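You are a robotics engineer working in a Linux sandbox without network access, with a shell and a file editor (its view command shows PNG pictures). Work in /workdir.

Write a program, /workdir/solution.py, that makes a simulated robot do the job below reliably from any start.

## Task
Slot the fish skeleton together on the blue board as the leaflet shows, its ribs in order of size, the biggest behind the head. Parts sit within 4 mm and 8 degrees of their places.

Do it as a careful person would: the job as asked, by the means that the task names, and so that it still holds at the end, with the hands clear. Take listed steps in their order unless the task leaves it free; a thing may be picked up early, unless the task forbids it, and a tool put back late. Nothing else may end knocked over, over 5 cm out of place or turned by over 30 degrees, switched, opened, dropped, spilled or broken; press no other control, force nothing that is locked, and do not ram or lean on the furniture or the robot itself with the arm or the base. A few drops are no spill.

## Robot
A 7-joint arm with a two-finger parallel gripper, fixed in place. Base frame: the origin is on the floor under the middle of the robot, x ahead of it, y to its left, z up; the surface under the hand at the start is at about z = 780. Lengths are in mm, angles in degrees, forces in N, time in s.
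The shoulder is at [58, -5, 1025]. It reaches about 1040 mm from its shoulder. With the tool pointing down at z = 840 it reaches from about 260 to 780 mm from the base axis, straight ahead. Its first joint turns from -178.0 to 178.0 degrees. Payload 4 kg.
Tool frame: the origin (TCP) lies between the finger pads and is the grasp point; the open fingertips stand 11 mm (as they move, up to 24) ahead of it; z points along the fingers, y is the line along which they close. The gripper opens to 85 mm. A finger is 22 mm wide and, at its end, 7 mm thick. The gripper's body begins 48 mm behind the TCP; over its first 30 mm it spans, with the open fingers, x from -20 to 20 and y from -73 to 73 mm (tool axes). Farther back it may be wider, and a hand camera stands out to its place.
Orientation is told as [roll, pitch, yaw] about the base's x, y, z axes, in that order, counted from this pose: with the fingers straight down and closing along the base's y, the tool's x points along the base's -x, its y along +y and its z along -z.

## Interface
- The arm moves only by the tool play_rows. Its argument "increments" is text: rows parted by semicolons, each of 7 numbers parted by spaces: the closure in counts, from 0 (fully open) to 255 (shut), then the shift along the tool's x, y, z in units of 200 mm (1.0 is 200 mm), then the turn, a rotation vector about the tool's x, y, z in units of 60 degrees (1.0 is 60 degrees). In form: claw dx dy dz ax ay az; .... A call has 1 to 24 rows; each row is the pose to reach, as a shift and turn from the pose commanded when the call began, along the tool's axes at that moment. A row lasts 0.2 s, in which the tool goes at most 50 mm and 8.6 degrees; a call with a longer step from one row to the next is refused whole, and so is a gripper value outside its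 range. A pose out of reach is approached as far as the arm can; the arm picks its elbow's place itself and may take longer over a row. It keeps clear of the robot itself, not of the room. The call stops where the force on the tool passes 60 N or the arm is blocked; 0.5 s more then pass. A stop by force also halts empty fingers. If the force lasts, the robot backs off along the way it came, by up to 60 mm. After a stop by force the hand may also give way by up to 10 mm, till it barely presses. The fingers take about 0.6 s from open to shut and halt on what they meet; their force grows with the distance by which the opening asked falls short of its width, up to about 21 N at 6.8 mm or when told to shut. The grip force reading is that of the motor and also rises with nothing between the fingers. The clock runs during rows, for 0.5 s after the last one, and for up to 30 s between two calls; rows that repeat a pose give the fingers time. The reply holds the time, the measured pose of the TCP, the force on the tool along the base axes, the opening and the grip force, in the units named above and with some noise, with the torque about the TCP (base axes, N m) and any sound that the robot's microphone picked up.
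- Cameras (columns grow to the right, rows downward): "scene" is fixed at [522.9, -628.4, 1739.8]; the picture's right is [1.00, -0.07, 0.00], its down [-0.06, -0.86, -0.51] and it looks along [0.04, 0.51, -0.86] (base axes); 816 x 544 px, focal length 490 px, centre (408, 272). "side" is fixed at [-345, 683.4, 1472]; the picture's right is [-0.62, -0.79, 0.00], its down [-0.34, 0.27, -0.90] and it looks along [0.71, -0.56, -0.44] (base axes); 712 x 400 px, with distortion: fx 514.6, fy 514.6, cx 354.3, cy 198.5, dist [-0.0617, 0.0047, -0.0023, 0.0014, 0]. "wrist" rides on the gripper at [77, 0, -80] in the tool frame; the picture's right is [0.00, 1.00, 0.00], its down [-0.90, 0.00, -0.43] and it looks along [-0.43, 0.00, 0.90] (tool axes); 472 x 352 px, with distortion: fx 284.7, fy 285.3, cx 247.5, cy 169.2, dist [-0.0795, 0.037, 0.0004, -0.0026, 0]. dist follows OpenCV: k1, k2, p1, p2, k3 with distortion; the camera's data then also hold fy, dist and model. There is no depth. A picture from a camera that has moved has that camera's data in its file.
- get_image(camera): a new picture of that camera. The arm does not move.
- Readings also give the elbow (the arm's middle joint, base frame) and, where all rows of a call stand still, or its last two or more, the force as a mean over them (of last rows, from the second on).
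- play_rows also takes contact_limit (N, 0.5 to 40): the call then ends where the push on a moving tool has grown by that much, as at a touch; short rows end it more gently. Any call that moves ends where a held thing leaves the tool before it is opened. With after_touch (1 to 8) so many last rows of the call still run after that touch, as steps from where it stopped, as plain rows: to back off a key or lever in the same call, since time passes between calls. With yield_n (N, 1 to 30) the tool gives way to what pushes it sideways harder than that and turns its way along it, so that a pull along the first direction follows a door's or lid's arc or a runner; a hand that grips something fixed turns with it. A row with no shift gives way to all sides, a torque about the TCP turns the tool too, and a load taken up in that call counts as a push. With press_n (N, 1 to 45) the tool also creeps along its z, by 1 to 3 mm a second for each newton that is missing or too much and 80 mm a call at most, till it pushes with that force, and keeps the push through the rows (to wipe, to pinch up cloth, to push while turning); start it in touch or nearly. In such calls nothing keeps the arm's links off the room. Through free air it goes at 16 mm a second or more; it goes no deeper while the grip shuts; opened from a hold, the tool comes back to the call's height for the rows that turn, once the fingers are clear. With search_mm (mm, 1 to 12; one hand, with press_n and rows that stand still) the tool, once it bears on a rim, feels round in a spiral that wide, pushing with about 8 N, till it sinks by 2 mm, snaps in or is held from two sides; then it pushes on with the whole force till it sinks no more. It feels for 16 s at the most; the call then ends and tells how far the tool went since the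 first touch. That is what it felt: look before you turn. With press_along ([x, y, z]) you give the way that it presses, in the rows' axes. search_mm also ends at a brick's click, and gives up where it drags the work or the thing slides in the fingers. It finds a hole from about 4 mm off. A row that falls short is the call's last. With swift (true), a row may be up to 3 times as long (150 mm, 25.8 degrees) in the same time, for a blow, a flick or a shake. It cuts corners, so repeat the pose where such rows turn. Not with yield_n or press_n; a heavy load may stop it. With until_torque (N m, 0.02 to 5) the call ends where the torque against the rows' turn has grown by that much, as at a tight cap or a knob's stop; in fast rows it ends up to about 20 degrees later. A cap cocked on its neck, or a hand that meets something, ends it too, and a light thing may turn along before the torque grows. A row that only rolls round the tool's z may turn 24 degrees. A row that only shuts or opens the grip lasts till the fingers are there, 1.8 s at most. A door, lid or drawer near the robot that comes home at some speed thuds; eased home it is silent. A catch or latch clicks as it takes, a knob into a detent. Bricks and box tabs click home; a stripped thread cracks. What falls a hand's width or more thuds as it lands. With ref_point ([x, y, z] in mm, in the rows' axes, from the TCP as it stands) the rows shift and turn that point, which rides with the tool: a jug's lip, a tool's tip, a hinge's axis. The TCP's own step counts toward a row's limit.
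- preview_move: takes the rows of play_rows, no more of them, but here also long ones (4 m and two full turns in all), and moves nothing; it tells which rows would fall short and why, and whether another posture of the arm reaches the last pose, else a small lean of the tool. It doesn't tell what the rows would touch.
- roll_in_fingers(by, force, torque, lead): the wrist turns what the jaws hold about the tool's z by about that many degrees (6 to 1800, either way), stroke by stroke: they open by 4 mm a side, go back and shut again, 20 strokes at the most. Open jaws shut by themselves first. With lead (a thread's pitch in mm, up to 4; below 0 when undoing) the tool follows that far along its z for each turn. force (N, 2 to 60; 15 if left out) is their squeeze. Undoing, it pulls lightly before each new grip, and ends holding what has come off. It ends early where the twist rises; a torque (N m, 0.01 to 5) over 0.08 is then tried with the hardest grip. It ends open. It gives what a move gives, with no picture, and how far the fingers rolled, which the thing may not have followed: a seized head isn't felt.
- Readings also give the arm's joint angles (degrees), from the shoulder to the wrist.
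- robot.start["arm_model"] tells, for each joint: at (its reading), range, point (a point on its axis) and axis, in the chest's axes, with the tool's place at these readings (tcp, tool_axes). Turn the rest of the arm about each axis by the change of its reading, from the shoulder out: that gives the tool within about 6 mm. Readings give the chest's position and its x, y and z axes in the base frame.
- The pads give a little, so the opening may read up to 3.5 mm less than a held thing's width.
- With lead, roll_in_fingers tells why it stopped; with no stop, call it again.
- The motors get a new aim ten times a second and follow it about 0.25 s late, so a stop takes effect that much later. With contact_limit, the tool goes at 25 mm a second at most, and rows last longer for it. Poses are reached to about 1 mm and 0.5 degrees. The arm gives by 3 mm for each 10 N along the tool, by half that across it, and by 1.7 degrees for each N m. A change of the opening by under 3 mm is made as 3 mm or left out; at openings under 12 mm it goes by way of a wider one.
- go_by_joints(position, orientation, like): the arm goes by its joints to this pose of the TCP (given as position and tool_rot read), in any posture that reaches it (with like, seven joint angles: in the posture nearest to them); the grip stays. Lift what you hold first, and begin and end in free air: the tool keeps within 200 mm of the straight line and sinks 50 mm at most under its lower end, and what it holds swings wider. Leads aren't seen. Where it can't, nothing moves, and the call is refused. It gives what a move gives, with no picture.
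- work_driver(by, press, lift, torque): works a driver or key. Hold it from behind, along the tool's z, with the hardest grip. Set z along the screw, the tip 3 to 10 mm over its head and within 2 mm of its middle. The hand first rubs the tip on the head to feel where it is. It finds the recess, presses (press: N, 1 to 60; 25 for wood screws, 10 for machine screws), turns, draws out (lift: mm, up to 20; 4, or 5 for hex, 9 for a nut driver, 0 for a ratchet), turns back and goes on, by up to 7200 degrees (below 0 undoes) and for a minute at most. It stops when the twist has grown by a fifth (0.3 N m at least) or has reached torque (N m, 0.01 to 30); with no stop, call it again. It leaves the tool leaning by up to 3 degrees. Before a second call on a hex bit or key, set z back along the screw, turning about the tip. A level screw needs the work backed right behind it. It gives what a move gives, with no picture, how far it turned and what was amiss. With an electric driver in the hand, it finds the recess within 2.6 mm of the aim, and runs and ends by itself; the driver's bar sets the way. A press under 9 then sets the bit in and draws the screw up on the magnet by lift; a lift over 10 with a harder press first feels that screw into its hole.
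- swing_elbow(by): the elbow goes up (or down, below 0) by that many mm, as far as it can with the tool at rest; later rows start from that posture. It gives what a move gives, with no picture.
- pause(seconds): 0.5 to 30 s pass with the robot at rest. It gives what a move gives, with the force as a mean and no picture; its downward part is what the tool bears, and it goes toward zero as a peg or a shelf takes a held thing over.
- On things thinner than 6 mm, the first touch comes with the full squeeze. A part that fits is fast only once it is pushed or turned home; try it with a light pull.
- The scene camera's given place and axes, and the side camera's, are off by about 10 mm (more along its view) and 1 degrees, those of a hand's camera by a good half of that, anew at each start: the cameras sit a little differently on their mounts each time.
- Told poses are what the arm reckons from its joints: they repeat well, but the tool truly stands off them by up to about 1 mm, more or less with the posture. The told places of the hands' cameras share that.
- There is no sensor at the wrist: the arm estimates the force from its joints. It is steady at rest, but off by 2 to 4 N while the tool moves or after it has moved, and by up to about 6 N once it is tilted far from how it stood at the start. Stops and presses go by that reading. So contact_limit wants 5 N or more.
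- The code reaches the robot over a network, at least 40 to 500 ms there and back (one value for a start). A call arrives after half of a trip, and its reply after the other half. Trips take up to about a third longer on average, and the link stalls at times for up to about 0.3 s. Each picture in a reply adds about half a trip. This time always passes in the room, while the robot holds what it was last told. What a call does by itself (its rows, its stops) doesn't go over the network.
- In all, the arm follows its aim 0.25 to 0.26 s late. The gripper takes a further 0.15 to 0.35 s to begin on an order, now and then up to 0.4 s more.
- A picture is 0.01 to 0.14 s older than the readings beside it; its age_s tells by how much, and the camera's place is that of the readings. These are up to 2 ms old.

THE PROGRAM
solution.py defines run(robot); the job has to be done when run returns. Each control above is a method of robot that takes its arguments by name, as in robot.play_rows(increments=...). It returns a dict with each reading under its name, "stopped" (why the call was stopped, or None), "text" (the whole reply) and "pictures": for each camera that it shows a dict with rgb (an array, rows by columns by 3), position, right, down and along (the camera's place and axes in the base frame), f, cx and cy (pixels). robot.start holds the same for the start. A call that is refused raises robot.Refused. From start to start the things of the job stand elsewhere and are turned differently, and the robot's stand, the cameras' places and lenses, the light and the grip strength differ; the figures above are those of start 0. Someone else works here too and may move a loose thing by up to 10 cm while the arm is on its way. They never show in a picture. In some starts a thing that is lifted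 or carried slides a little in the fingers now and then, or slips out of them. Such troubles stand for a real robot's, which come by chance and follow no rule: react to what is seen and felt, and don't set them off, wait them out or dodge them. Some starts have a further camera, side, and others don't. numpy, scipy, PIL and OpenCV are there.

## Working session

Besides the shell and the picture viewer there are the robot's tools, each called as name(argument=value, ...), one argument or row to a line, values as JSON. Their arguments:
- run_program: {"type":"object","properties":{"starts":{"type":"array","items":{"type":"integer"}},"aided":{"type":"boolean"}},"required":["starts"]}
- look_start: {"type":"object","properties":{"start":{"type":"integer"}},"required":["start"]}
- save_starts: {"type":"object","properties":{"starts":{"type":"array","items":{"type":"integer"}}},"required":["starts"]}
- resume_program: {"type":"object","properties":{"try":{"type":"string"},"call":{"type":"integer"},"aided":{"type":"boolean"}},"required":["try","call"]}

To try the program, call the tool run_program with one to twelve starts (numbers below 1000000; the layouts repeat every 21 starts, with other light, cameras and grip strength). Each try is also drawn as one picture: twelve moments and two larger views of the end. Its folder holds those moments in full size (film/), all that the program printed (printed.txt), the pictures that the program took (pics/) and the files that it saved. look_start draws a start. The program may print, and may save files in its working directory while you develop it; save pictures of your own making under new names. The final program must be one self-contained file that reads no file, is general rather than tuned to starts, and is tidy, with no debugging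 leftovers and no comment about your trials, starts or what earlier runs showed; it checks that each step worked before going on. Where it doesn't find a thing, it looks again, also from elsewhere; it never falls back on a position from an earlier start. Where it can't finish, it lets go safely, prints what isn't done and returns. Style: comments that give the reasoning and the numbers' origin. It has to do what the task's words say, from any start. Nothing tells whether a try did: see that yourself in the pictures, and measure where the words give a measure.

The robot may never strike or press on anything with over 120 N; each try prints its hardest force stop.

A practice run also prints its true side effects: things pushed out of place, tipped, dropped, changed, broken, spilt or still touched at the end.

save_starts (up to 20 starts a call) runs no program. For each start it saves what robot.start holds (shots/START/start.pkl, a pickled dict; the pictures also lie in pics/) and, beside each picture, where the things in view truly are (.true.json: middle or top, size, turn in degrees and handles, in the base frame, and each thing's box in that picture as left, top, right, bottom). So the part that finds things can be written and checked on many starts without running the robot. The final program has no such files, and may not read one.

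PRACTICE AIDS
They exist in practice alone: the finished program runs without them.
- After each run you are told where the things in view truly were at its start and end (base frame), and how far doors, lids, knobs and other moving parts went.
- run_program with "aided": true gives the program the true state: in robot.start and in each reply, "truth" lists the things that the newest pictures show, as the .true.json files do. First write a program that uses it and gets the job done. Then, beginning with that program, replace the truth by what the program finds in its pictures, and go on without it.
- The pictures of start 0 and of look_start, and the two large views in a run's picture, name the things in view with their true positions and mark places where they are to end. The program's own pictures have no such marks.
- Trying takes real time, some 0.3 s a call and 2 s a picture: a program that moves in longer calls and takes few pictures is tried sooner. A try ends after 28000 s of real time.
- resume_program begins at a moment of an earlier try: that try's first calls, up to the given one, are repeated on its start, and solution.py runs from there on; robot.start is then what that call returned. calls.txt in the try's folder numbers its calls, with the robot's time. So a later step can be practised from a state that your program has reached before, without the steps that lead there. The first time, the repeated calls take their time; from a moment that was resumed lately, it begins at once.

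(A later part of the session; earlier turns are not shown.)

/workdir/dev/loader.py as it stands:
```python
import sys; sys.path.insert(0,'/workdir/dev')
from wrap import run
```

View /workdir/tmp.png

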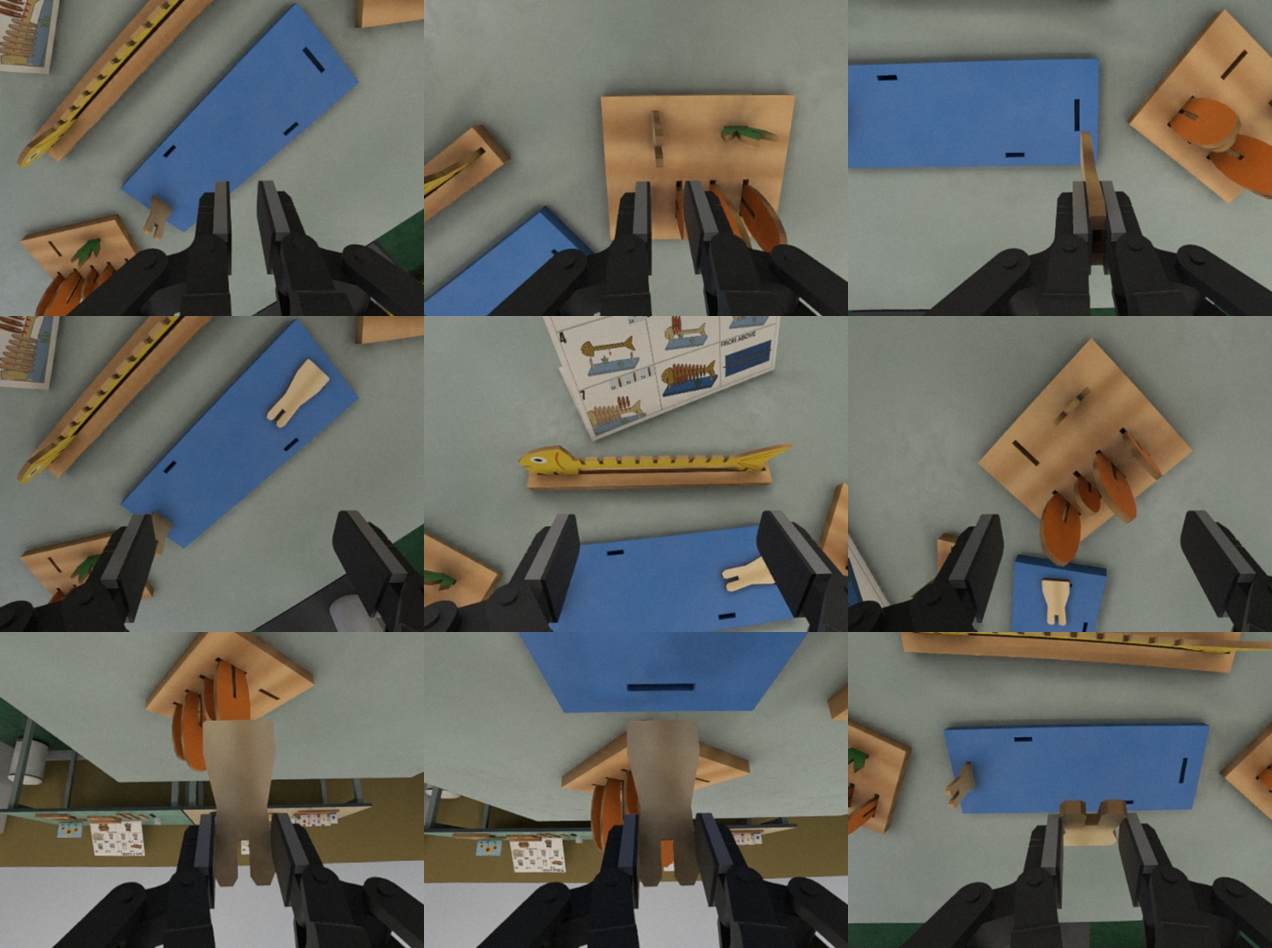

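```bash
cd /workdir; cp dev/loader.py solution.py; cat > dev/inject.json <<'EOF'
{"9": [["seaweed","travel",0.9],["rib 8","travel",0.15]],
 "0": [["backbone","travel",0.5]],
 "2": [["rib 4","down",0.2], ["move", 100, 0, 40, -50, 10]]}
EOF
```

```text
(no output)
```

run_program(
  starts=[33,9,0,2],
  aided=true,
)

```text
start 33: the program ran to its end; ended at 633 s after 316 calls; force stops 0; side effects: none; picture: runs/019_start33/film.png
truly, at the start (base frame, mm): fish backbone middle [758.0, -90.0, 838.0], turned -94.0 degrees; fish rib middle [608.0, 358.0, 833.0], turned -120.0 degrees; fish rib middle [589.0, 325.0, 855.0], turned -120.0 degrees; fish rib middle [570.0, 292.0, 819.0], turned -120.0 degrees; fish rib middle [551.0, 259.0, 842.0], turned -120.0 degrees; fish rib middle [532.0, 227.0, 828.0], turned -120.0 degrees; forked prop middle [663.0, 290.0, 829.0], turned -120.0 degrees; plywood seaweed middle [621.0, 216.0, 821.0], turned -120.0 degrees; fish rib middle [585.0, -392.0, 846.0], turned -128.0 degrees; fish rib middle [562.0, -422.0, 823.0], turned -128.0 degrees; fish rib middle [539.0, -452.0, 851.0], turned -128.0 degrees; fish rib middle [516.0, -482.0, 837.0], turned -128.0 degrees; forked prop middle [643.0, -451.0, 829.0], turned -128.0 degrees; plywood seaweed middle [591.0, -519.0, 821.0], turned -128.0 degrees; slotted block middle [576.0, -457.0, 789.0], turned -128.0 degrees; blue display board middle [582.0, -100.0, 789.0], turned -90.0 degrees
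truly, at the end (base frame, mm): fish backbone middle [582.0, -96.0, 879.0], turned -90.0 degrees; fish rib middle [582.0, -130.0, 878.0], turned -90.0 degrees; fish rib middle [582.0, 5.0, 878.0], turned -90.0 degrees; fish rib middle [582.0, -211.0, 878.0], turned -90.0 degrees; fish rib middle [582.0, -76.0, 878.0], turned -90.0 degrees; fish rib middle [582.0, -157.0, 878.0], turned -90.0 degrees; forked prop middle [582.0, 58.0, 829.0], turned -90.0 degrees; plywood seaweed middle [530.0, -176.0, 821.0], turned 90.0 degrees; fish rib middle [582.0, -49.0, 878.0], turned -90.0 degrees; fish rib middle [582.0, -184.0, 878.0], turned -90.0 degrees; fish rib middle [582.0, -22.0, 878.0], turned -90.0 degrees; fish rib middle [582.0, -103.0, 878.0], turned -90.0 degrees; forked prop middle [582.0, -258.0, 829.0], turned -90.0 degrees; plywood seaweed middle [634.0, -25.0, 821.0], turned -90.0 degrees; blue display board middle [582.0, -100.0, 789.0], turned -90.0 degrees; grooved strip middle [758.0, -95.0, 789.0], turned -94.0 degrees
The skeleton is complete.

start 9: the program ran to its end; ended at 1785 s after 759 calls; force stops 0; side effects: none; picture: runs/019_start9/film.png
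truly, at the start (base frame, mm): fish backbone middle [763.0, 11.0, 838.0], turned -81.0 degrees; fish rib middle [513.0, 379.0, 833.0], turned -111.0 degrees; fish rib middle [499.0, 344.0, 855.0], turned -111.0 degrees; fish rib middle [486.0, 309.0, 819.0], turned -111.0 degrees; fish rib middle [472.0, 273.0, 842.0], turned -111.0 degrees; fish rib middle [458.0, 238.0, 828.0], turned -111.0 degrees; forked prop middle [578.0, 321.0, 829.0], turned -111.0 degrees; plywood seaweed middle [548.0, 242.0, 821.0], turned -111.0 degrees; fish rib middle [583.0, -381.0, 846.0], turned -56.0 degrees; fish rib middle [604.0, -413.0, 823.0], turned -56.0 degrees; fish rib middle [626.0, -444.0, 851.0], turned -56.0 degrees; fish rib middle [647.0, -475.0, 837.0], turned -56.0 degrees; forked prop middle [657.0, -345.0, 829.0], turned -56.0 degrees; plywood seaweed middle [705.0, -415.0, 821.0], turned -56.0 degrees; blue display board middle [582.0, -50.0, 789.0], turned -90.0 degrees; slotted block middle [515.0, 297.0, 789.0], turned -111.0 degrees
truly, at the end (base frame, mm): fish backbone middle [582.0, -46.0, 879.0], turned -90.0 degrees; fish rib middle [583.0, -79.0, 878.0], turned -90.0 degrees; fish rib middle [582.0, 56.0, 878.0], turned -90.0 degrees; fish rib middle [583.0, -160.0, 878.0], turned -90.0 degrees; fish rib middle [582.0, -25.0, 878.0], turned -90.0 degrees; fish rib middle [583.0, -106.0, 878.0], turned -90.0 degrees; forked prop middle [582.0, 108.0, 829.0], turned -90.0 degrees; plywood seaweed middle [530.0, -125.0, 821.0], turned 90.0 degrees; fish rib middle [583.0, 2.0, 878.0], turned -90.0 degrees; fish rib middle [582.0, -133.0, 878.0], turned 90.0 degrees; fish rib middle [582.0, 29.0, 878.0], turned -90.0 degrees; fish rib middle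 [583.0, -52.0, 878.0], turned -90.0 degrees; forked prop middle [582.0, -208.0, 829.0], turned -90.0 degrees; plywood seaweed middle [634.0, 25.0, 821.0], turned 90.0 degrees; blue display board middle [582.0, -50.0, 789.0], turned -90.0 degrees; grooved strip middle [763.0, 6.0, 789.0], turned -81.0 degrees
The skeleton is complete.

start 0: the program ran to its end; ended at 534 s after 253 calls; force stops 0; side effects: fs spine is still touched; picture: runs/019_start0/film.png
truly, at the start (base frame, mm): fish backbone middle [733.0, -2.0, 838.0], turned -101.0 degrees; fish rib middle [535.0, 352.0, 833.0], turned -123.0 degrees; fish rib middle [514.0, 320.0, 855.0], turned -123.0 degrees; fish rib middle [493.0, 288.0, 819.0], turned -123.0 degrees; fish rib middle [472.0, 257.0, 842.0], turned -123.0 degrees; fish rib middle [451.0, 225.0, 828.0], turned -123.0 degrees; forked prop middle [586.0, 281.0, 829.0], turned -123.0 degrees; plywood seaweed middle [539.0, 210.0, 821.0], turned -123.0 degrees; fish rib middle [516.0, -410.0, 846.0], turned -72.0 degrees; fish rib middle [527.0, -446.0, 823.0], turned -72.0 degrees; fish rib middle [538.0, -482.0, 851.0], turned -72.0 degrees; fish rib middle [550.0, -519.0, 837.0], turned -72.0 degrees; forked prop middle [597.0, -397.0, 829.0], turned -72.0 degrees; plywood seaweed middle [623.0, -478.0, 821.0], turned -72.0 degrees; slotted block middle [563.0, -455.0, 789.0], turned -72.0 degrees; blue display board middle [582.0, -100.0, 789.0], turned -90.0 degrees
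truly, at the end (base frame, mm): fish backbone middle [651.0, -87.0, 1066.0], turned -167.0 degrees; fish rib middle [535.0, 352.0, 833.0], turned -124.0 degrees; fish rib middle [514.0, 320.0, 855.0], turned -124.0 degrees; fish rib middle [493.0, 288.0, 819.0], turned -124.0 degrees; fish rib middle [472.0, 257.0, 842.0], turned -124.0 degrees; fish rib middle [451.0, 225.0, 828.0], turned -124.0 degrees; forked prop middle [578.0, 57.0, 832.0], turned -90.0 degrees; plywood seaweed middle [530.0, -176.0, 821.0], turned 90.0 degrees; fish rib middle [516.0, -410.0, 846.0], turned -72.0 degrees; fish rib middle [527.0, -446.0, 823.0], turned -72.0 degrees; fish rib middle [538.0, -482.0, 851.0], turned -72.0 degrees; fish rib middle [550.0, -519.0, 837.0], turned -72.0 degrees; forked prop middle [582.0, -259.0, 829.0], turned -90.0 degrees; plywood seaweed middle [634.0, -26.0, 821.0], turned -90.0 degrees; blue display board middle [582.0, -101.0, 789.0], turned -90.0 degrees; grooved strip middle [732.0, -6.0, 789.0], turned -101.0 degrees
Stopped: the arm stopped on its way: out of reach.
Stopped: there is no free spot on the table for the backbone.
Not in place: backbone, rib 1, rib 2, rib 3, rib 4, rib 5, rib 6, rib 7, rib 8, rib 9.

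start 2: the program ran to its end; ended at 772 s after 342 calls; force stops 0; side effects: none; picture: runs/019_start2/film.png
truly, at the start (base frame, mm): fish backbone middle [843.0, 16.0, 838.0], turned -86.0 degrees; fish rib middle [561.0, 394.0, 833.0], turned -64.0 degrees; fish rib middle [577.0, 360.0, 855.0], turned -64.0 degrees; fish rib middle [594.0, 326.0, 819.0], turned -64.0 degrees; fish rib middle [611.0, 292.0, 842.0], turned -64.0 degrees; fish rib middle [628.0, 258.0, 828.0], turned -64.0 degrees; forked prop middle [648.0, 403.0, 829.0], turned -64.0 degrees; plywood seaweed middle [685.0, 326.0, 821.0], turned -64.0 degrees; fish rib middle [513.0, -337.0, 846.0], turned -54.0 degrees; fish rib middle [535.0, -368.0, 823.0], turned -54.0 degrees; fish rib middle [557.0, -399.0, 851.0], turned -54.0 degrees; fish rib middle [579.0, -429.0, 837.0], turned -54.0 degrees; forked prop middle [586.0, -299.0, 829.0], turned -54.0 degrees; plywood seaweed middle [636.0, -368.0, 821.0], turned -54.0 degrees; blue display board middle [682.0, 0.0, 789.0], turned -90.0 degrees
truly, at the end (base frame, mm): fish backbone middle [681.0, 5.0, 879.0], turned -90.0 degrees; fish rib middle [681.0, -29.0, 878.0], turned -90.0 degrees; fish rib middle [682.0, 106.0, 878.0], turned -90.0 degrees; fish rib middle [681.0, -110.0, 878.0], turned -90.0 degrees; fish rib middle [767.0, 25.0, 816.0], turned -86.0 degrees; fish rib middle [682.0, -56.0, 878.0], turned -90.0 degrees; forked prop middle [681.0, -158.0, 829.0], turned -90.0 degrees; plywood seaweed middle [630.0, -75.0, 821.0], turned 90.0 degrees; fish rib middle [681.0, 52.0, 878.0], turned -90.0 degrees; fish rib middle [682.0, -83.0, 878.0], turned -90.0 degrees; fish rib middle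 [682.0, 79.0, 878.0], turned -90.0 degrees; fish rib middle [682.0, -2.0, 878.0], turned -90.0 degrees; forked prop middle [681.0, 158.0, 829.0], turned -90.0 degrees; plywood seaweed middle [734.0, 75.0, 821.0], turned 90.0 degrees; blue display board middle [682.0, 0.0, 789.0], turned -90.0 degrees; grooved strip middle [847.0, 11.0, 789.0], turned -86.0 degrees
Not in place: rib 4.
```

```bash
cd /workdir; sed -n '/INJECTED/,$p' runs/019_start0/notes.txt | cut -c1-230 | head -90
```

```text
   [127] INJECTED ['backbone', 'travel', 0.5]
   [127] TRUTH LEFT fish backbone at [654. -58. 800.] yaw -95.0 tilt 75 [778.0, 821.0]
   [127] TEXT ['heard: thud']
[127 277s] TROUBLE it slipped out of the fingers
[133 288s] follow board [-0.26  0.02] 0.02 0.64
[133 288s] seen prop 0.16 0.16 1.00
[133 288s] seen prop 0.44 0.43 0.73
[133 288s] seen seaweed 0.48 0.43 1.00
[133 288s] seen seaweed 0.22 0.39 1.00
[135 292s] follow strip [ 0.3  -1.82] 0.04 1.00
[145 312s] FOUND backbone [655.43 -44.8  802.79] [653.89 -57.87 799.53] [-0.96  0.1   0.25] [0.25 0.   0.97] 0.81 (0.81, 0.53, 0.49, 0.34)
[145 312s] grip backbone edges [-0.67 -0.74  0.  ] [-0.74  0.67  0.  ] 0 (53.29, 5.55, board)
[150 332s] bed True False -2
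[152 334s] gripped 28.20 28.00 (-0.70, 0.10, 0.30)
   [153] TRUTH HELD fish backbone [ 6.52 -0.78 32.21] at [654. -59. 825.] yaw -95.0 tilt 75
[157 351s] in hand [ 2.7   1.97 -2.38] [-0.    0.07 -0.41] 0.92
[160 358s] in hand [-0.03  0.6   0.42] [ 0.24 -0.1   0.07] 0.98
   [162] TRUTH MOVED forked prop [ 582. -258.  830.] -90.0 -> [ 582. -260.  830.] -90.0 tilt 1
[162 364s] entered 0.00 39.30 (1.80, 1.10, 1.00) False
   [163] TEXT ["stopped in row 13: the force on the tool changed by as much as was asked; the commanded pose now lies on the row's line, as far along as the tool got"]
[163 367s] pushed 20.60 (2.30, 2.60, 1.70) True
[164 369s] TROUBLE the backbone didn't go home
   [166] TEXT ['out of reach, approached as far as the arm can: row 1']
[168 374s] in hand [ 0.02 -0.54  0.52] [-0.19  0.2  -0.37] 0.98
[171 378s] in hand [0.56 1.67 0.07] [ 1.38 -0.61  0.15] 0.67
   [173] TRUTH MOVED forked prop [582.  58. 830.] -90.0 -> [582.  56. 830.] -90.0 tilt 2
[173 384s] entered 0.00 39.47 (3.70, 2.00, 2.80) False
   [174] TRUTH MOVED forked prop [582.  56. 830.] -90.0 -> [582.  55. 830.] -90.0 tilt 4
   [174] TEXT ["stopped in row 7: the force on the tool changed by as much as was asked; the commanded pose now lies on the row's line, as far along as the tool got"]
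[174 386s] pushed 35.27 (2.20, 3.30, 1.60) True
   [175] TRUTH MOVED forked prop [582.  55. 830.] -90.0 -> [582.  57. 829.] -90.0 tilt 0
[175 388s] TROUBLE the backbone didn't go home
[176 390s] TROUBLE there is no free spot on the table for the backbone
[179 394s] in hand [-2.5  -1.59  0.46] [-1.31  2.58 -0.06] 0.76
[182 399s] in hand [-0.11 -0.08 -0.7 ] [-0.06  0.11 -0.08] 0.93
[184 405s] entered 0.00 39.91 (2.50, 1.70, 2.30) False
   [185] TRUTH IN HAND fish backbone [ 6.52 -0.78 32.21] -> [ 7.09 -3.18 33.48] yaw 91.0 tilt 5
   [185] TRUTH MOVED forked prop [582.  57. 829.] -90.0 -> [582.  56. 830.] -90.0 tilt 3
   [185] TRUTH MOVED forked prop [ 582. -260.  830.] -90.0 -> [ 582. -261.  829.] -90.0 tilt 4
   [185] TEXT ["stopped in row 9: the force on the tool changed by as much as was asked; the commanded pose now lies on the row's line, as far along as the tool got"]
[185 408s] pushed 28.11 (0.70, 1.40, 2.40) True
   [186] TRUTH MOVED forked prop [582.  56. 830.] -90.0 -> [582.  57. 829.] -90.0 tilt 0
   [186] TRUTH MOVED forked prop [ 582. -261.  829.] -90.0 -> [ 582. -259.  829.] -90.0 tilt 0
[186 410s] TROUBLE the backbone didn't go home
[189 412s] in hand [-0.11 -0.79  0.78] [-1.    0.54  0.09] 0.92
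[192 417s] in hand [0.   0.45 0.07] [ 0.23 -0.12  0.07] 0.96
[194 423s] entered 0.00 40.37 (1.90, 0.80, 1.90) False
   [195] TRUTH MOVED forked prop [582.  57. 829.] -90.0 -> [582.  55. 830.] -90.0 tilt 4
   [195] TRUTH MOVED forked prop [ 582. -259.  829.] -90.0 -> [ 582. -260.  829.] -90.0 tilt 2
   [195] TEXT ["stopped in row 6: the force on the tool changed by as much as was asked; the commanded pose now lies on the row's line, as far along as the tool got"]
[195 425s] pushed 34.97 (2.40, 0.60, 2.90) True
   [196] TRUTH MOVED forked prop [582.  55. 830.] -90.0 -> [582.  57. 829.] -90.0 tilt 0
   [196] TRUTH MOVED forked prop [ 582. -260.  829.] -90.0 -> [ 582. -259.  829.] -90.0 tilt 0
[196 427s] TROUBLE the backbone didn't go home
[197 428s] TROUBLE there is no free spot on the table for the backbone
[200 433s] in hand [ 1.04  0.55 -0.37] [ 0.85 -0.58 -0.01] 0.64
[203 438s] in hand [-0.89 -1.13  0.46] [-1.22  0.64 -0.16] 0.98
   [205] TRUTH MOVED forked prop [582.  57. 829.] -90.0 -> [582.  56. 830.] -90.0 tilt 2
[205 443s] entered 0.00 39.50 (2.30, 1.00, 1.10) False
   [206] TRUTH MOVED forked prop [582.  56. 830.] -90.0 -> [582.  55. 830.] -90.0 tilt 4
   [206] TRUTH MOVED forked prop [ 582. -259.  829.] -90.0 -> [ 582. -260.  829.] -90.0 tilt 2
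   [206] TEXT ["stopped in row 5: the force on the tool changed by as much as was asked; the commanded pose now lies on the row's line, as far along as the tool got"]
[206 445s] pushed 35.10 (2.80, 0.90, 3.20) True
   [207] TRUTH MOVED forked prop [582.  55. 830.] -90.0 -> [582.  57. 829.] -90.0 tilt 0
   [207] TRUTH MOVED forked prop [ 582. -260.  829.] -90.0 -> [ 582. -259.  829.] -90.0 tilt 0
[207 447s] TROUBLE the backbone didn't go home
[210 450s] in hand [ 0.82  1.01 -0.59] [ 0.76 -0.26  0.06] 0.56
[213 454s] in hand [-0.23 -1.7   0.53] [-0.99  0.35 -0.05] 0.98
[215 460s] entered 0.00 39.51 (3.10, -1.40, 4.30) False
   [216] TRUTH MOVED forked prop [582.  57. 829.] -90.0 -> [583.  56. 830.] -90.0 tilt 2
   [216] TRUTH MOVED forked prop [ 582. -259.  829.] -90.0 -> [ 582. -261.  829.] -90.0 tilt 3
   [216] TEXT ["stopped in row 8: the force on the tool changed by as much as was asked; the commanded pose now lies on the row's line, as far along as the tool got"]
[216 462s] pushed 30.51 (2.60, 0.70, 2.80) True
   [217] TRUTH IN HAND fish backbone [ 7.09 -3.18 33.48] -> [ 5.02 -1.98 33.12] yaw 91.0 tilt 1
   [217] TRUTH MOVED forked prop [583.  56. 830.] -90.0 -> [582.  57. 829.] -90.0 tilt 0
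   [217] TRUTH MOVED forked prop [ 582. -261.  829.] -90.0 -> [ 582. -259.  829.] -90.0 tilt 0
[217 464s] TROUBLE the backbone didn't go home
[218 466s] TROUBLE there is no free spot on the table for the backbone
[221 471s] in hand [-0.12  0.31  0.05] [-0.33  0.19  0.37] 0.97
[224 475s] in hand [-0.07 -0.58  0.06] [-0.2  -0.   -0.02] 0.98
   [226] TRUTH MOVED forked prop [582.  57. 829.] -90.0 -> [582.  56. 830.] -90.0 tilt 2
[226 481s] entered 0.00 39.69 (1.10, 2.60, 4.20) False
   [227] TRUTH MOVED forked prop [582.  56. 830.] -90.0 -> [582.  54. 830.] -90.0 tilt 4
   [227] TRUTH MOVED forked prop [ 582. -259.  829.] -90.0 -> [ 582. -260.  829.] -90.0 tilt 2
   [227] TEXT ["stopped in row 6: the force on the tool changed by as much as was asked; the commanded pose now lies on the row's line, as far along as the tool got"]
[227 483s] pushed 34.99 (2.50, 0.90, 2.60) True
   [228] TRUTH MOVED forked prop [582.  54. 830.] -90.0 -> [582.  57. 829.] -90.0 tilt 0
   [228] TRUTH MOVED forked prop [ 582. -260.  829.] -90.0 -> [ 582. -258.  829.] -90.0 tilt 0
[228 485s] TROUBLE the backbone didn't go home
[231 488s] in hand [-0.02 -0.02 -0.11] [-0.03  0.04  0.04] 1.00
```

View /workdir/runs/019_start0/film.png

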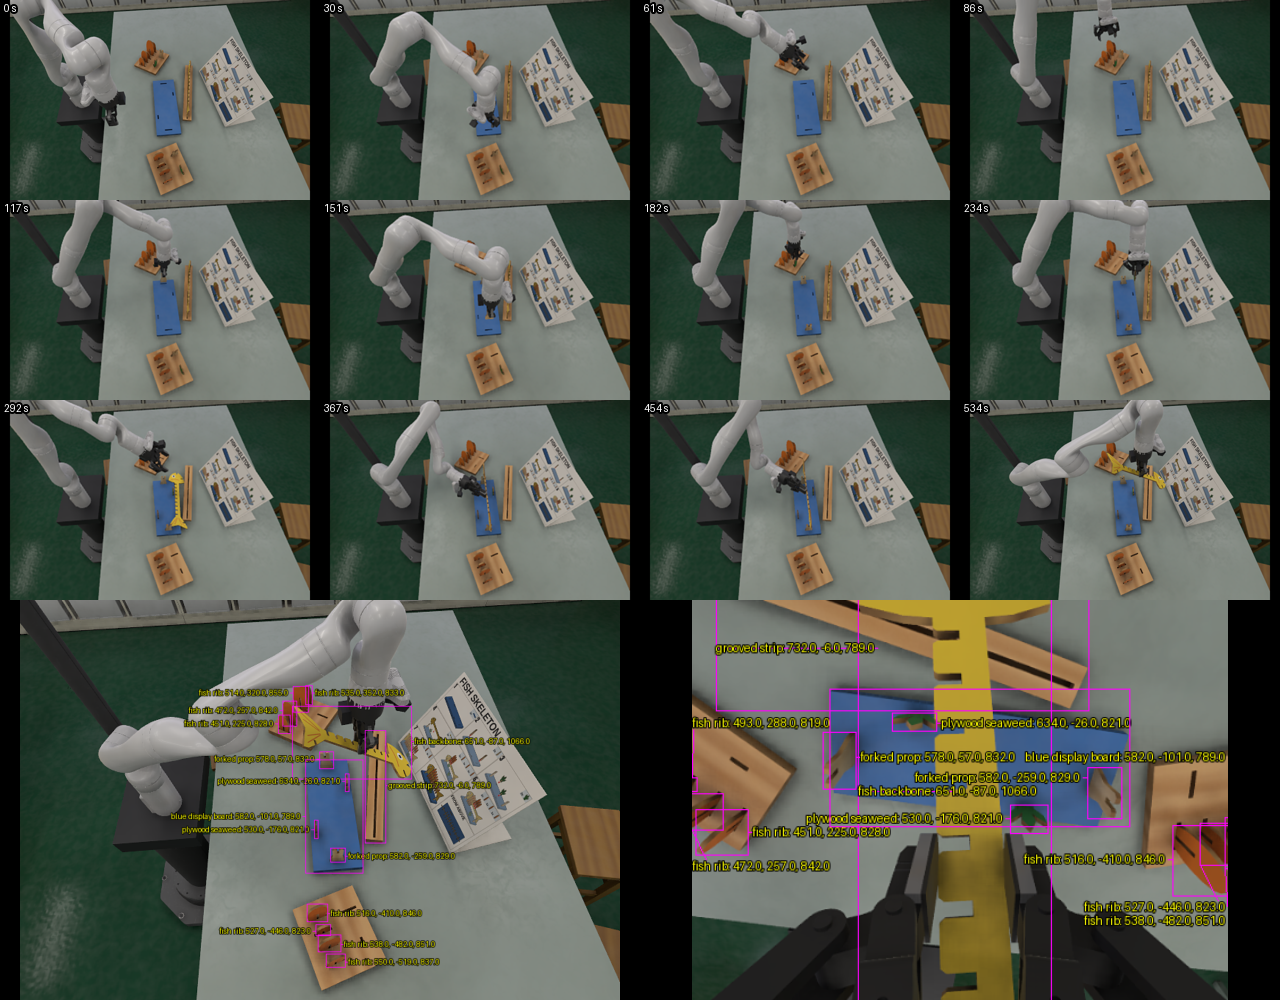

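```bash
cd /workdir; grep -n -A8 "INJECTED \['move" runs/019_start2/notes.txt | cut -c1-200; sed -n "/INJECTED \['rib/,\$p" runs/019_start2/notes.txt | cut -c1-230 | head -30;  grep -n "rib 4" runs/019_start2/notes.txt | tail -8 | cut -c1-200; ls runs/019_start2
```

```text
57:   [105] INJECTED ['move', 100, 0, 40, -50, 10]
58-[107 257s] follow board [ 0.   -5.34] 2.06 0.11
59-[109 262s] follow board [-21.92 -12.68] -0.72 0.09
60-[109 262s] follow board [-21.92 -12.68] -0.72 0.09
61-[113 268s] follow board [ 1.14 -2.92] -0.15 0.96
62-[117 280s] follow board [-0.   -0.21] 0.10 0.97
63-[119 285s] entered 0.00 6.80 (-1.10, -0.10, 0.60) False
64-   [120] TRUTH IN HAND plywood seaweed [-1.08 -0.77 29.1 ] -> [ 1.3  -0.35 29.6 ] yaw 91.0 tilt 0
65-[120 286s] pushed -0.10 (-2.10, 3.20, 4.00) False
   [214] INJECTED ['rib 4', 'down', 0.2]
   [214] TRUTH LEFT fish rib 113 at [737.  22. 840.] yaw -93.0 tilt 56 [788.0, 892.0]
   [214] TEXT ['heard: thud']
[214 486s] TROUBLE it slipped out of the fingers
   [215] TRUTH MOVED fish rib 113 [737.  22. 840.] -93.0 -> [767.  25. 816.] -86.0 tilt 118
[219 494s] follow board [ 0.24 -0.42] -0.15 0.78
[219 494s] seen prop 0.93 0.32 1.00
[219 494s] seen prop 0.00 0.00 0.00
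[219 494s] seen seaweed 0.36 0.57 0.94
[219 494s] seen seaweed 0.22 0.40 1.00
[219 494s] seen backbone 1.32 0.59 0.98
[219 494s] seen rib 1 0.39 0.43 0.78
[219 494s] seen rib 2 0.45 1.39 1.00
[219 494s] seen rib 3 0.42 0.69 1.00
[221 500s] follow board [-0.28 -0.33] 0.18 0.94
[221 500s] seen prop 0.50 0.85 1.00
[223 504s] follow strip [1.13 4.24] -0.02 1.00
[233 526s] FOUND rib 4 [772.2   24.69 809.74] [768.1   23.85 815.06] [ 0.88  0.07 -0.46] [-0.06  1.    0.04] 1.00 (1.00, 0.88, 0.24, 0.20)
[233 526s] no drag 0
[233 526s] PART rib 5
[233 526s] grip rib 5 faces [ 0. -0. -1.] [1. 0. 0.] 0.00 (5.15, 8.00, board)
[235 535s] follow block of 4 ribs [-0.56  0.38] -0.05 0.94
[239 544s] gripped 5.90 6.00 (-1.30, 2.80, -0.50)
   [240] TRUTH HELD fish rib 104 [ 0.99 -0.66 48.4 ] at [ 579. -428.  862.] yaw -54.0 tilt 0
[242 550s] follow board [0.17 0.61] -0.06 0.93
[245 555s] follow board [-0.23 -0.17] 0.04 0.74
[247 560s] entered 0.00 60.40 (-3.50, 0.80, -0.20) False
[248 564s] pushed -0.10 (-2.30, 1.40, 4.10) False
   [249] TRUTH LEFT fish rib 104 at [682.  -2. 878.] yaw -90.0 tilt 0 [826.0, 930.0]
[252 570s] follow board [0.44 0.22] -0.12 0.89
1:plan [['rib 4', 'down', 0.2], ['move', 100, 0, 40, -50, 10]] /workdir/runs/019_start2
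121:[203 463s] PART rib 4
122:[203 463s] grip rib 4 faces [ 0. -0. -1.] [1. 0. 0.] 0.00 (2.82, 8.00, board)
127:   [214] INJECTED ['rib 4', 'down', 0.2]
144:[233 526s] FOUND rib 4 [772.2   24.69 809.74] [768.1   23.85 815.06] [ 0.88  0.07 -0.46] [-0.06  1.    0.04] 1.00 (1.00, 0.88, 0.24, 0.20)
233:[332 744s] PART rib 4
264:[336 756s] PART rib 4
287:[342 771s] NOT DONE (rib 4)
calls.txt
film
film.png
log.pkl
notes.txt
pics
printed.txt
solution.py
state_233.pkl
state_332.pkl
state_336.pkl
```

View /workdir/runs/019_start2/film.png

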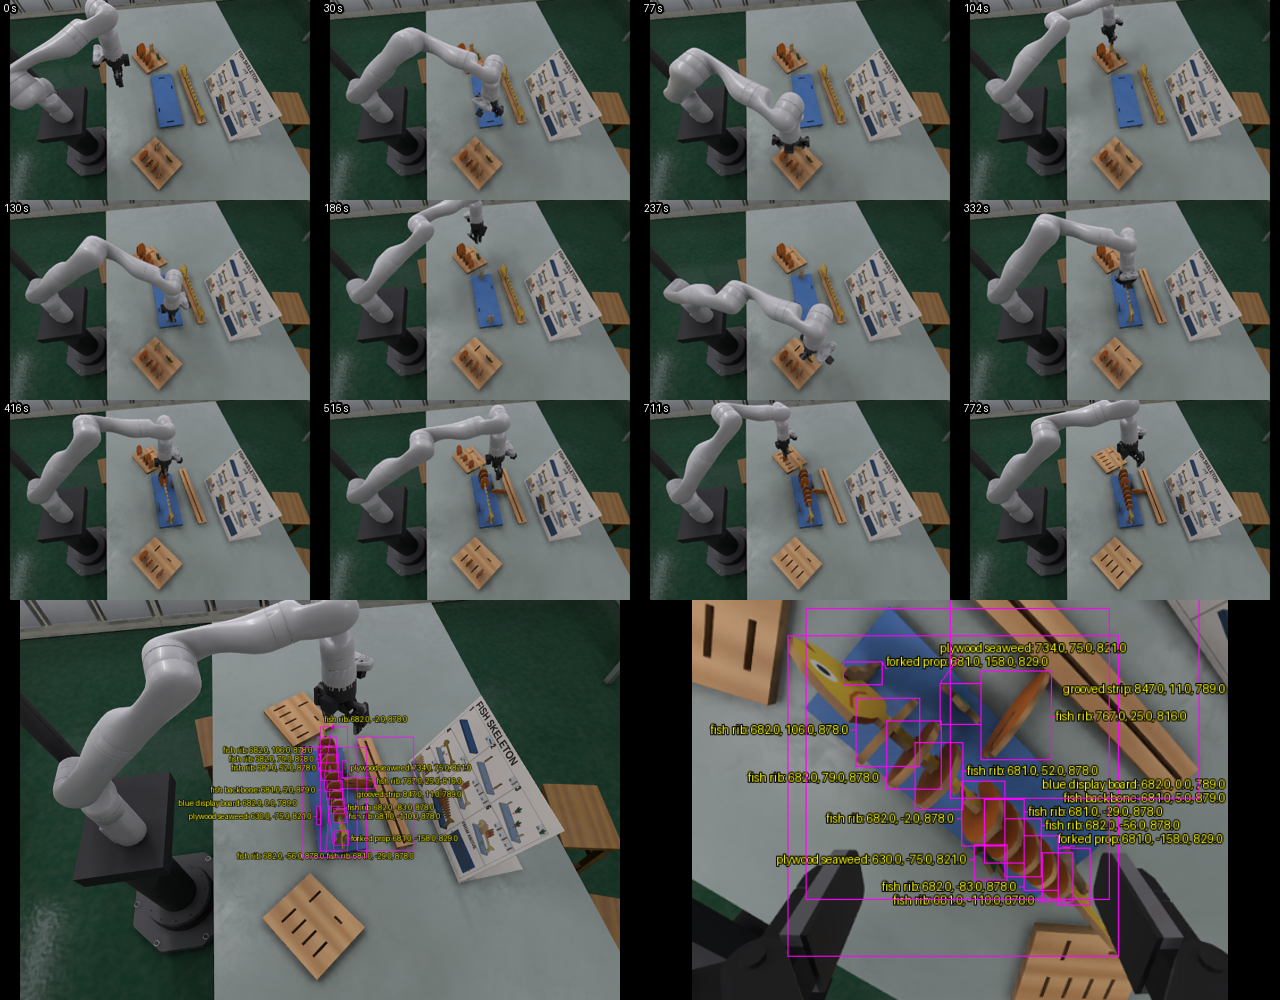

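```bash
cd /workdir; cat dev/t2.py dev/state.py; ls states; cp runs/019_start2/state_233.pkl states/edge4.pkl; cp runs/019_start2/state_336.pkl states/edge4b.pkl; ls runs/019_start0/ runs/019_start9
```

```text
import sys; sys.path.insert(0,'/workdir')
import fish,state,time
from fish import *
np.set_printoptions(precision=2,suppress=True,linewidth=200)
fish.note=print
for f in sys.argv[1:]:
    sc,k=state.load('/workdir/states/%s.pkl'%f); part=sc.parts[k]; pl=Planner(sc,part,True)
    print(f,part.name,part.middle,part.place[:3,2],part.place[:3,1],'cover',pl.obstacles.cover(part.plate,part.place))
    t=time.time(); p=pl.pick(); print('pick',p is not None,'%.1fs'%(time.time()-t))
    if p is None:
        for g in edge_grips(part.plate):
            tool=part.place@g.tool
            if tool[2,2]<-0.5 and sc.arm.strain(tool)<np.inf: print(g.cost,tool[:3,2],[round(float(pl.obstacles.room([t],g.opening+3)),1) for t in way_in(tool)])
"""Saving and restoring what the Scene believes."""
import pickle,sys
import numpy as np
def dump(scene,path,extra=None):
    B=scene.bases+[scene.table]
    import fish
    plates=[fish.PROP,fish.WEED,fish.SPINE,*fish.RIBS]
    pickle.dump(dict(bases=[b.place for b in scene.bases],table=scene.table.plate.outline,mount=scene.mount,start={k:v for k,v in scene.robot.start.items() if k!='pictures'},reply={k:v for k,v in scene.arm.reply.items() if k!='pictures'},
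        parts=[(p.name,plates.index(p.plate),None if p.base is None else B.index(p.base),p.seat) for p in scene.parts],held=scene.parts.index(scene.held) if scene.held else None,extra=extra),open(path,'wb'))
def load(path):
    import fish
    d=pickle.load(open(path,'rb'))
    class R: start=d['start']
    arm=fish.Arm(R); arm._read(d['reply'],False); sc=fish.Scene(R,arm); B=sc.bases+[sc.table]
    plates=[fish.PROP,fish.WEED,fish.SPINE,*fish.RIBS]
    for b,m in zip(sc.bases,d['bases']): b.place=m; b.parts=[]
    sc.table.plate=fish.Plate([d['table']],2,fish.TABLE,fish.TABLE,fish.flat(z=779)); sc.mount=d['mount']
    sc.parts=[fish.Part(n,plates[k],None if b is None else B[b],seat) for n,k,b,seat in d['parts']]
    sc.held=None if d['held'] is None else sc.parts[d['held']]
    return sc,d['extra']
017_start12_325.pkl
017_start19_314.pkl
017_start19_338.pkl
017_start19_364.pkl
017_start19_67.pkl
017_start19_93.pkl
runs/019_start0/:
calls.txt
film
film.png
log.pkl
notes.txt
pics
printed.txt
solution.py
state_145.pkl
state_166.pkl
state_176.pkl
state_177.pkl
state_187.pkl
state_197.pkl
state_198.pkl
state_208.pkl
state_218.pkl
state_219.pkl
state_229.pkl
state_239.pkl
state_240.pkl
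state_253.pkl

runs/019_start9:
calls.txt
film
film.png
log.pkl
notes.txt
pics
printed.txt
solution.py
state_100.pkl
state_125.pkl
state_150.pkl
state_175.pkl
state_200.pkl
state_225.pkl
state_250.pkl
state_279.pkl
state_305.pkl
state_633.pkl
state_665.pkl
```

```bash
cd /workdir; sed -n "/INJECTED/,\$p" runs/019_start9/notes.txt | grep -v "follow\|seen\|TEXT \[\"stopped\|in hand" | cut -c1-170 | head -150
```

```text
   [85] INJECTED ['seaweed', 'travel', 0.9]
   [85] TRUTH LEFT plywood seaweed at [565.  24. 801.] yaw 138.0 tilt 90 [798.0, 804.0]
   [85] TEXT ['heard: thud']
[85 198s] TROUBLE it slipped out of the fingers
[100 225s] FOUND seaweed [561.11  20.74 803.83] [565.35  24.5  799.78] [ 0.67  0.74 -0.  ] [ 0. -0.  1.] 0.95 (0.95, 0.95, 0.91, 0.91)
[100 225s] grip seaweed edges [ 0. -1. -0.] [ 0. -0.  1.] 0 (81.58, 3.43, None)
[105 245s] bed True True 0.20
[107 248s] gripped 48.00 48.00 (-0.30, -0.40, -0.40)
   [108] TRUTH HELD plywood seaweed [-14.39   0.54  19.  ] at [566.  24. 826.] yaw 139.0 tilt 90
[108 250s] lay down [637.76 182.07 801.6 ] [ 0.  0. -1.]
   [113] TRUTH LEFT plywood seaweed at [649. 175. 783.] yaw -119.0 tilt 90 [780.0, 786.0]
[125 297s] FOUND seaweed [653.71 173.21 788.69] [649.35 175.13 782.17] [-0.87  0.49 -0.  ] [-0.01 -0.01  1.  ] 0.96 (0.94, 0.96)
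[125 297s] grip seaweed edges [ 0. -1. -0.] [ 0.  0. -1.] 0 (81.67, 3.40, None)
[131 320s] bed True True 0.40
[133 324s] gripped 48.00 48.00 (0.00, 2.30, 0.20)
   [134] TRUTH HELD plywood seaweed [14.95  0.51 18.33] at [650. 174. 809.] yaw -119.0 tilt 90
[134 326s] lay down [637.37 182.3  801.5 ] [ 0. -0. -1.]
   [139] TRUTH LEFT plywood seaweed at [650. 174. 783.] yaw -120.0 tilt 90 [780.0, 786.0]
[150 362s] FOUND seaweed [654.42 171.91 788.82] [649.79 174.46 782.08] [-0.87  0.49 -0.  ] [-0.01 -0.01  1.  ] 0.96 (0.96, 0.94, 0.94, 0.38)
[150 362s] grip seaweed edges [ 0. -1. -0.] [ 0.  0. -1.] 0 (81.67, 3.40, None)
[156 386s] bed True True 0.40
[158 389s] gripped 48.00 48.00 (-0.40, 1.80, 0.60)
   [159] TRUTH HELD plywood seaweed [14.4   0.37 19.3 ] at [650. 174. 808.] yaw -119.0 tilt 90
[159 391s] lay down [637.51 182.22 802.3 ] [-0.  0. -1.]
   [164] TRUTH LEFT plywood seaweed at [650. 174. 783.] yaw -119.0 tilt 90 [780.0, 786.0]
[175 428s] FOUND seaweed [654.31 173.08 788.6 ] [649.83 174.74 782.24] [-0.87  0.49 -0.  ] [-0.01 -0.01  1.  ] 0.97 (0.97, 0.97, 0.56)
[175 428s] grip seaweed edges [ 0. -1. -0.] [ 0.  0. -1.] 0 (81.67, 3.40, None)
[181 450s] bed True True 0.40
[183 453s] gripped 48.00 48.00 (1.90, 1.00, 0.60)
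   [184] TRUTH HELD plywood seaweed [14.46  0.83 19.1 ] at [650. 174. 808.] yaw -119.0 tilt 90
[184 455s] lay down [637.63 182.15 801.8 ] [ 0.01 -0.   -1.  ]
   [189] TRUTH LEFT plywood seaweed at [651. 175. 783.] yaw -120.0 tilt 90 [780.0, 786.0]
[200 491s] FOUND seaweed [654.92 173.06 788.68] [650.64 174.92 782.01] [-0.87  0.49 -0.  ] [ 0.01  0.01 -1.  ] 0.93 (0.93, 0.93, 0.93)
[200 491s] grip seaweed edges [ 0.  1. -0.] [ 0. -0. -1.] 0 (81.67, 3.40, None)
[206 514s] bed True False -2
[208 517s] gripped 48.00 48.00 (0.00, -0.40, 2.70)
   [209] TRUTH HELD plywood seaweed [13.54  0.33 18.  ] at [650. 175. 806.] yaw -118.0 tilt 90
[209 519s] lay down [638.5  181.64 801.6 ] [ 0.  0. -1.]
   [214] TRUTH LEFT plywood seaweed at [651. 175. 783.] yaw -118.0 tilt 90 [780.0, 786.0]
[225 556s] FOUND seaweed [656.18 173.06 788.25] [650.83 175.12 781.82] [-0.88  0.47 -0.  ] [-0.01 -0.01  1.  ] 0.96 (0.95, 0.96, 0.95, 0.53)
[225 556s] grip seaweed edges [ 0. -1. -0.] [ 0.  0. -1.] 0 (81.66, 3.40, None)
[231 578s] bed True False -2
[233 581s] gripped 48.00 48.00 (1.40, 0.10, 4.10)
   [234] TRUTH HELD plywood seaweed [13.29  1.18 18.52] at [650. 174. 806.] yaw -119.0 tilt 90
[234 583s] lay down [638.35 181.72 801.6 ] [ 0.  0. -1.]
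   [239] TRUTH LEFT plywood seaweed at [650. 175. 783.] yaw -121.0 tilt 90 [780.0, 786.0]
[250 620s] FOUND seaweed [654.05 173.33 788.54] [649.89 174.99 782.05] [-0.86  0.51 -0.  ] [-0.   -0.01  1.  ] 0.94 (0.94, 0.94, 0.93)
[250 620s] grip seaweed edges [ 0. -1. -0.] [ 0.  0. -1.] 0 (81.68, 3.40, None)
   [254] TRUTH MOVED plywood seaweed [650. 175. 783.] -121.0 -> [650. 233. 783.] -121.0 tilt 90
[256 642s] bed True True 5.40
   [258] TRUTH MOVED plywood seaweed [650. 233. 783.] -121.0 -> [645. 225. 783.] -116.0 tilt 90
[258 645s] gripped 0.00 48.00 (-0.10, -0.30, 1.90)
   [259] TRUTH MOVED plywood seaweed [645. 225. 783.] -116.0 -> [649. 237. 783.] -120.0 tilt 90
[259 647s] TROUBLE the fingers didn't get the seaweed
   [268] TEXT ['out of reach, approached as far as the arm can: row 1']
[279 685s] FOUND seaweed [653.7 234.5 788.6] [649.22 237.5  782.14] [-0.86  0.51  0.  ] [-0.   -0.01  1.  ] 0.96 (0.96, 0.96, 0.95, 0.44)
[279 685s] grip seaweed edges [ 0. -1. -0.] [ 0. -0.  1.] 0 (83.26, 3.40, None)
[284 702s] bed True True 0.30
[286 706s] gripped 48.00 48.00 (2.80, 1.80, 0.40)
   [287] TRUTH HELD plywood seaweed [-14.09  -0.42  19.05] at [649. 237. 808.] yaw -120.0 tilt 90
[287 708s] lay down [650.   236.76 802.  ] [ 0.01 -0.   -1.  ]
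   [290] TEXT ['out of reach, approached as far as the arm can: row 1']
   [294] TRUTH LEFT plywood seaweed at [649. 250. 783.] yaw 0 tilt 90 [780.0, 786.0]
[305 753s] FOUND seaweed [649.77 255.91 789.41] [649.   250.5  782.08] [-0. -1. -0.] [-0.02 -0.    1.  ] 0.96 (0.96, 0.94, 0.94, 0.94)
[305 753s] grip seaweed edges [ 0.   -0.62 -0.79] [ 0.    0.79 -0.62] 0 (32.64, 3.40, board)
[310 772s] bed True True 0.13
[312 776s] gripped 47.70 48.00 (0.30, 0.40, -1.40)
   [313] TRUTH HELD plywood seaweed [-1.65  0.21 29.08] at [649. 250. 808.] yaw -1.0 tilt 90
[322 804s] entered 0.00 13.29 (-1.00, -1.30, -1.20) True
[324 810s] gauged 0.29
[326 814s] entered 0 12.30 (0.10, 0.00, 1.30) True
[328 818s] entered 0.70 7.40 (-1.00, -0.10, 0.70) False
[329 819s] pushed -0.30 (-0.40, 1.00, 5.00) False
   [330] TRUTH LEFT plywood seaweed at [ 530. -125.  821.] yaw 90.0 tilt 1 [785.0, 857.0]
[334 830s] PART seaweed
[334 830s] grip seaweed faces [ 0.17 -0.   -0.98] [0.98 0.   0.17] 0.00 (7.42, 6.02, board)
[340 845s] gripped 6.10 6.00 (-1.70, 2.40, -0.60)
   [341] TRUTH HELD plywood seaweed [-3.98  0.9  28.66] at [ 705. -414.  846.] yaw -55.0 tilt 0
[349 866s] entered 0.00 5.93 (-0.70, 1.10, -1.90) False
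[350 868s] pushed -0.17 (-0.90, -0.80, 2.10) False
   [351] TRUTH LEFT plywood seaweed at [634.  25. 821.] yaw 90.0 tilt 0 [785.0, 857.0]
[355 878s] PART backbone
[357 883s] grip backbone faces [ 0. -0. -1.] [1. 0. 0.] 0.00 (3.58, 8.00, board)
[363 899s] gripped 6.10 6.00 (-2.00, 0.30, 0.20)
   [364] TRUTH HELD fish backbone [7.87 0.85 6.3 ] at [762.  11. 864.] yaw -81.0 tilt 0
[371 913s] entered 0.00 38.43 (-0.40, 0.40, -0.30) False
[372 916s] pushed 0.13 (-1.40, 1.40, 3.40) False
   [373] TRUTH LEFT fish backbone at [582. -46. 879.] yaw -90.0 tilt 0 [826.0, 932.0]
[376 922s] PART rib 1
[376 922s] grip rib 1 faces [ 0. -0. -1.] [1. 0. 0.] 0.00 (6.09, 8.00, board)
[382 935s] gripped 6.10 6.00 (-0.60, 0.60, 0.70)
   [383] TRUTH HELD fish rib 140 [-0.04  0.3  65.8 ] at [499. 345. 880.] yaw -111.0 tilt 0
[390 949s] entered 0.00 78.03 (-0.70, 1.40, -1.40) False
[391 954s] pushed -0.07 (0.10, 0.00, 4.30) False
   [392] TRUTH LEFT fish rib 140 at [582.  55. 878.] yaw -90.0 tilt 0 [808.0, 948.0]
[395 960s] PART rib 2
[395 960s] grip rib 2 faces [ 0.21 -0.   -0.98] [0.98 0.   0.21] 0.00 (7.66, 8.00, board)
[401 974s] gripped 6.10 6.00 (-1.20, -0.50, 0.80)
   [402] TRUTH HELD fish rib 131 [-9.97 -0.81 59.73] at [ 626. -445.  878.] yaw -55.0 tilt 1
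[409 990s] entered 0.00 73.33 (0.40, 1.50, 0.50) False
[410 994s] pushed -1.17 (1.50, -0.10, 2.10) False
   [411] TRUTH LEFT fish rib 131 at [582.  29. 878.] yaw -90.0 tilt 0 [812.0, 943.0]
[414 1001s] PART rib 3
[414 1001s] grip rib 3 faces [ 0. -0. -1.] [1. 0. 0.] 0.00 (4.55, 8.00, board)
[420 1015s] gripped 6.10 6.00 (-0.70, 2.00, 0.40)
   [421] TRUTH HELD fish rib 122 [-0.98 -0.95 57.3 ] at [ 582. -381.  871.] yaw -55.0 tilt 0
[428 1030s] entered 0.00 69.13 (0.00, 1.30, 0.70) False
[429 1034s] pushed -0.17 (-1.70, 0.00, 3.30) False
   [430] TRUTH LEFT fish rib 122 at [583.   2. 878.] yaw -90.0 tilt 0 [817.0, 939.0]
[433 1040s] PART rib 4
[433 1040s] grip rib 4 faces [ 0. -0. -1.] [1. 0. 0.] 0.00 (3.78, 8.00, board)
[439 1054s] gripped 6.10 6.00 (-0.20, 2.60, -0.90)
   [440] TRUTH HELD fish rib 113 [-0.08  0.66 52.1 ] at [471. 274. 867.] yaw -111.0 tilt 0
[447 1069s] entered 0.00 64.43 (0.90, 1.60, 0.80) False
[448 1074s] pushed -0.07 (1.90, -0.10, 3.90) False
   [449] TRUTH LEFT fish rib 113 at [582. -25. 878.] yaw -90.0 tilt 0 [821.0, 934.0]
[452 1079s] PART rib 5
[452 1079s] grip rib 5 faces [ 0.47 -0.   -0.88] [0.88 0.   0.47] -2.50 (12.96, 8.00, board)
   [458] TRUTH MOVED fish rib 104 [ 647. -475.  837.] -56.0 -> [ 648. -475.  837.] -55.0 tilt 2
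[458 1096s] gripped 6.10 6.00 (1.30, 2.00, -0.30)
   [459] TRUTH HELD fish rib 104 [-18.03   0.03  43.48] at [ 647. -474.  862.] yaw -55.0 tilt 2
[466 1112s] entered 0.00 59.21 (-1.10, -0.10, 2.00) False
[467 1116s] pushed -0.09 (-2.10, 1.00, 4.60) False
   [468] TRUTH LEFT fish rib 104 at [582. -52. 878.] yaw -90.0 tilt 0 [826.0, 930.0]
[471 1123s] PART rib 6
[471 1123s] grip rib 6 faces [ 0. -0. -1.] [1. 0. 0.] 0.00 (5.35, 8.00, board)
[477 1138s] gripped 6.10 6.00 (0.30, -0.70, 0.00)
   [478] TRUTH HELD fish rib 95 [-0.45  1.13 42.9 ] at [512. 379. 858.] yaw -111.0 tilt 0
[485 1154s] entered 0.00 55.63 (0.10, 1.50, -0.80) False
[486 1157s] pushed -0.07 (-0.80, 0.20, 2.60) False
   [487] TRUTH LEFT fish rib 95 at [583. -79. 878.] yaw -89.0 tilt 0 [830.0, 925.0]
[490 1164s] PART rib 7
[490 1164s] grip rib 7 faces [ 0. -0. -1.] [1. 0. 0.] 0.00 (5.19, 8.00, board)
[496 1179s] gripped 6.10 6.00 (0.70, 0.00, -1.00)
   [497] TRUTH HELD fish rib 86 [ 0.25  1.33 40.9 ] at [457. 238. 853.] yaw -111.0 tilt 0
[504 1194s] entered 0.00 51.43 (1.90, 1.80, 1.50) False
[505 1198s] pushed -0.47 (1.00, -0.50, 1.90) False
   [506] TRUTH LEFT fish rib 86 at [ 583. -106.  878.] yaw -90.0 tilt 0 [835.0, 921.0]
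[509 1204s] PART rib 8
[509 1204s] grip rib 8 faces [ 0. -0. -1.] [1. 0. 0.] 0.00 (4.55, 8.00, board)
[515 1220s] gripped 6.10 6.00 (1.60, -0.10, -0.10)
   [516] TRUTH HELD fish rib 77 [-0.91 -0.23 41.3 ] at [ 605. -414.  849.] yaw -55.0 tilt 0
   [517] INJECTED ['rib 8', 'travel', 0.15]
   [517] TRUTH LEFT fish rib 77 at [ 638. -408.  801.] yaw 139.0 tilt 90 [798.0, 804.0]
[517 1223s] TROUBLE it slipped out of the fingers
[533 1254s] not found rib 8 [ 647.62 -410.13  802.77] [ 639.3 -408.2  802.3] [ 0.96 -0.25 -0.15] [0.19 0.11 0.98] 0.47 (0.47, 0.29, 0.30, 0.32)
[544 1280s] not found rib 8 [ 646.4  -409.48  802.46] [ 638.27 -407.78  800.27] [ 0.96 -0.27 -0.03] [-0.01  0.07 -1.  ] 0.47 (0.31, 0.33, 0.47, 0.41)
   [588] TEXT ['out of reach, approached as far as the arm can: row 1']
   [604] TEXT ['out of reach, approached as far as the arm can: row 1']
   [607] TEXT ['out of reach, approached as far as the arm can: row 1']
```

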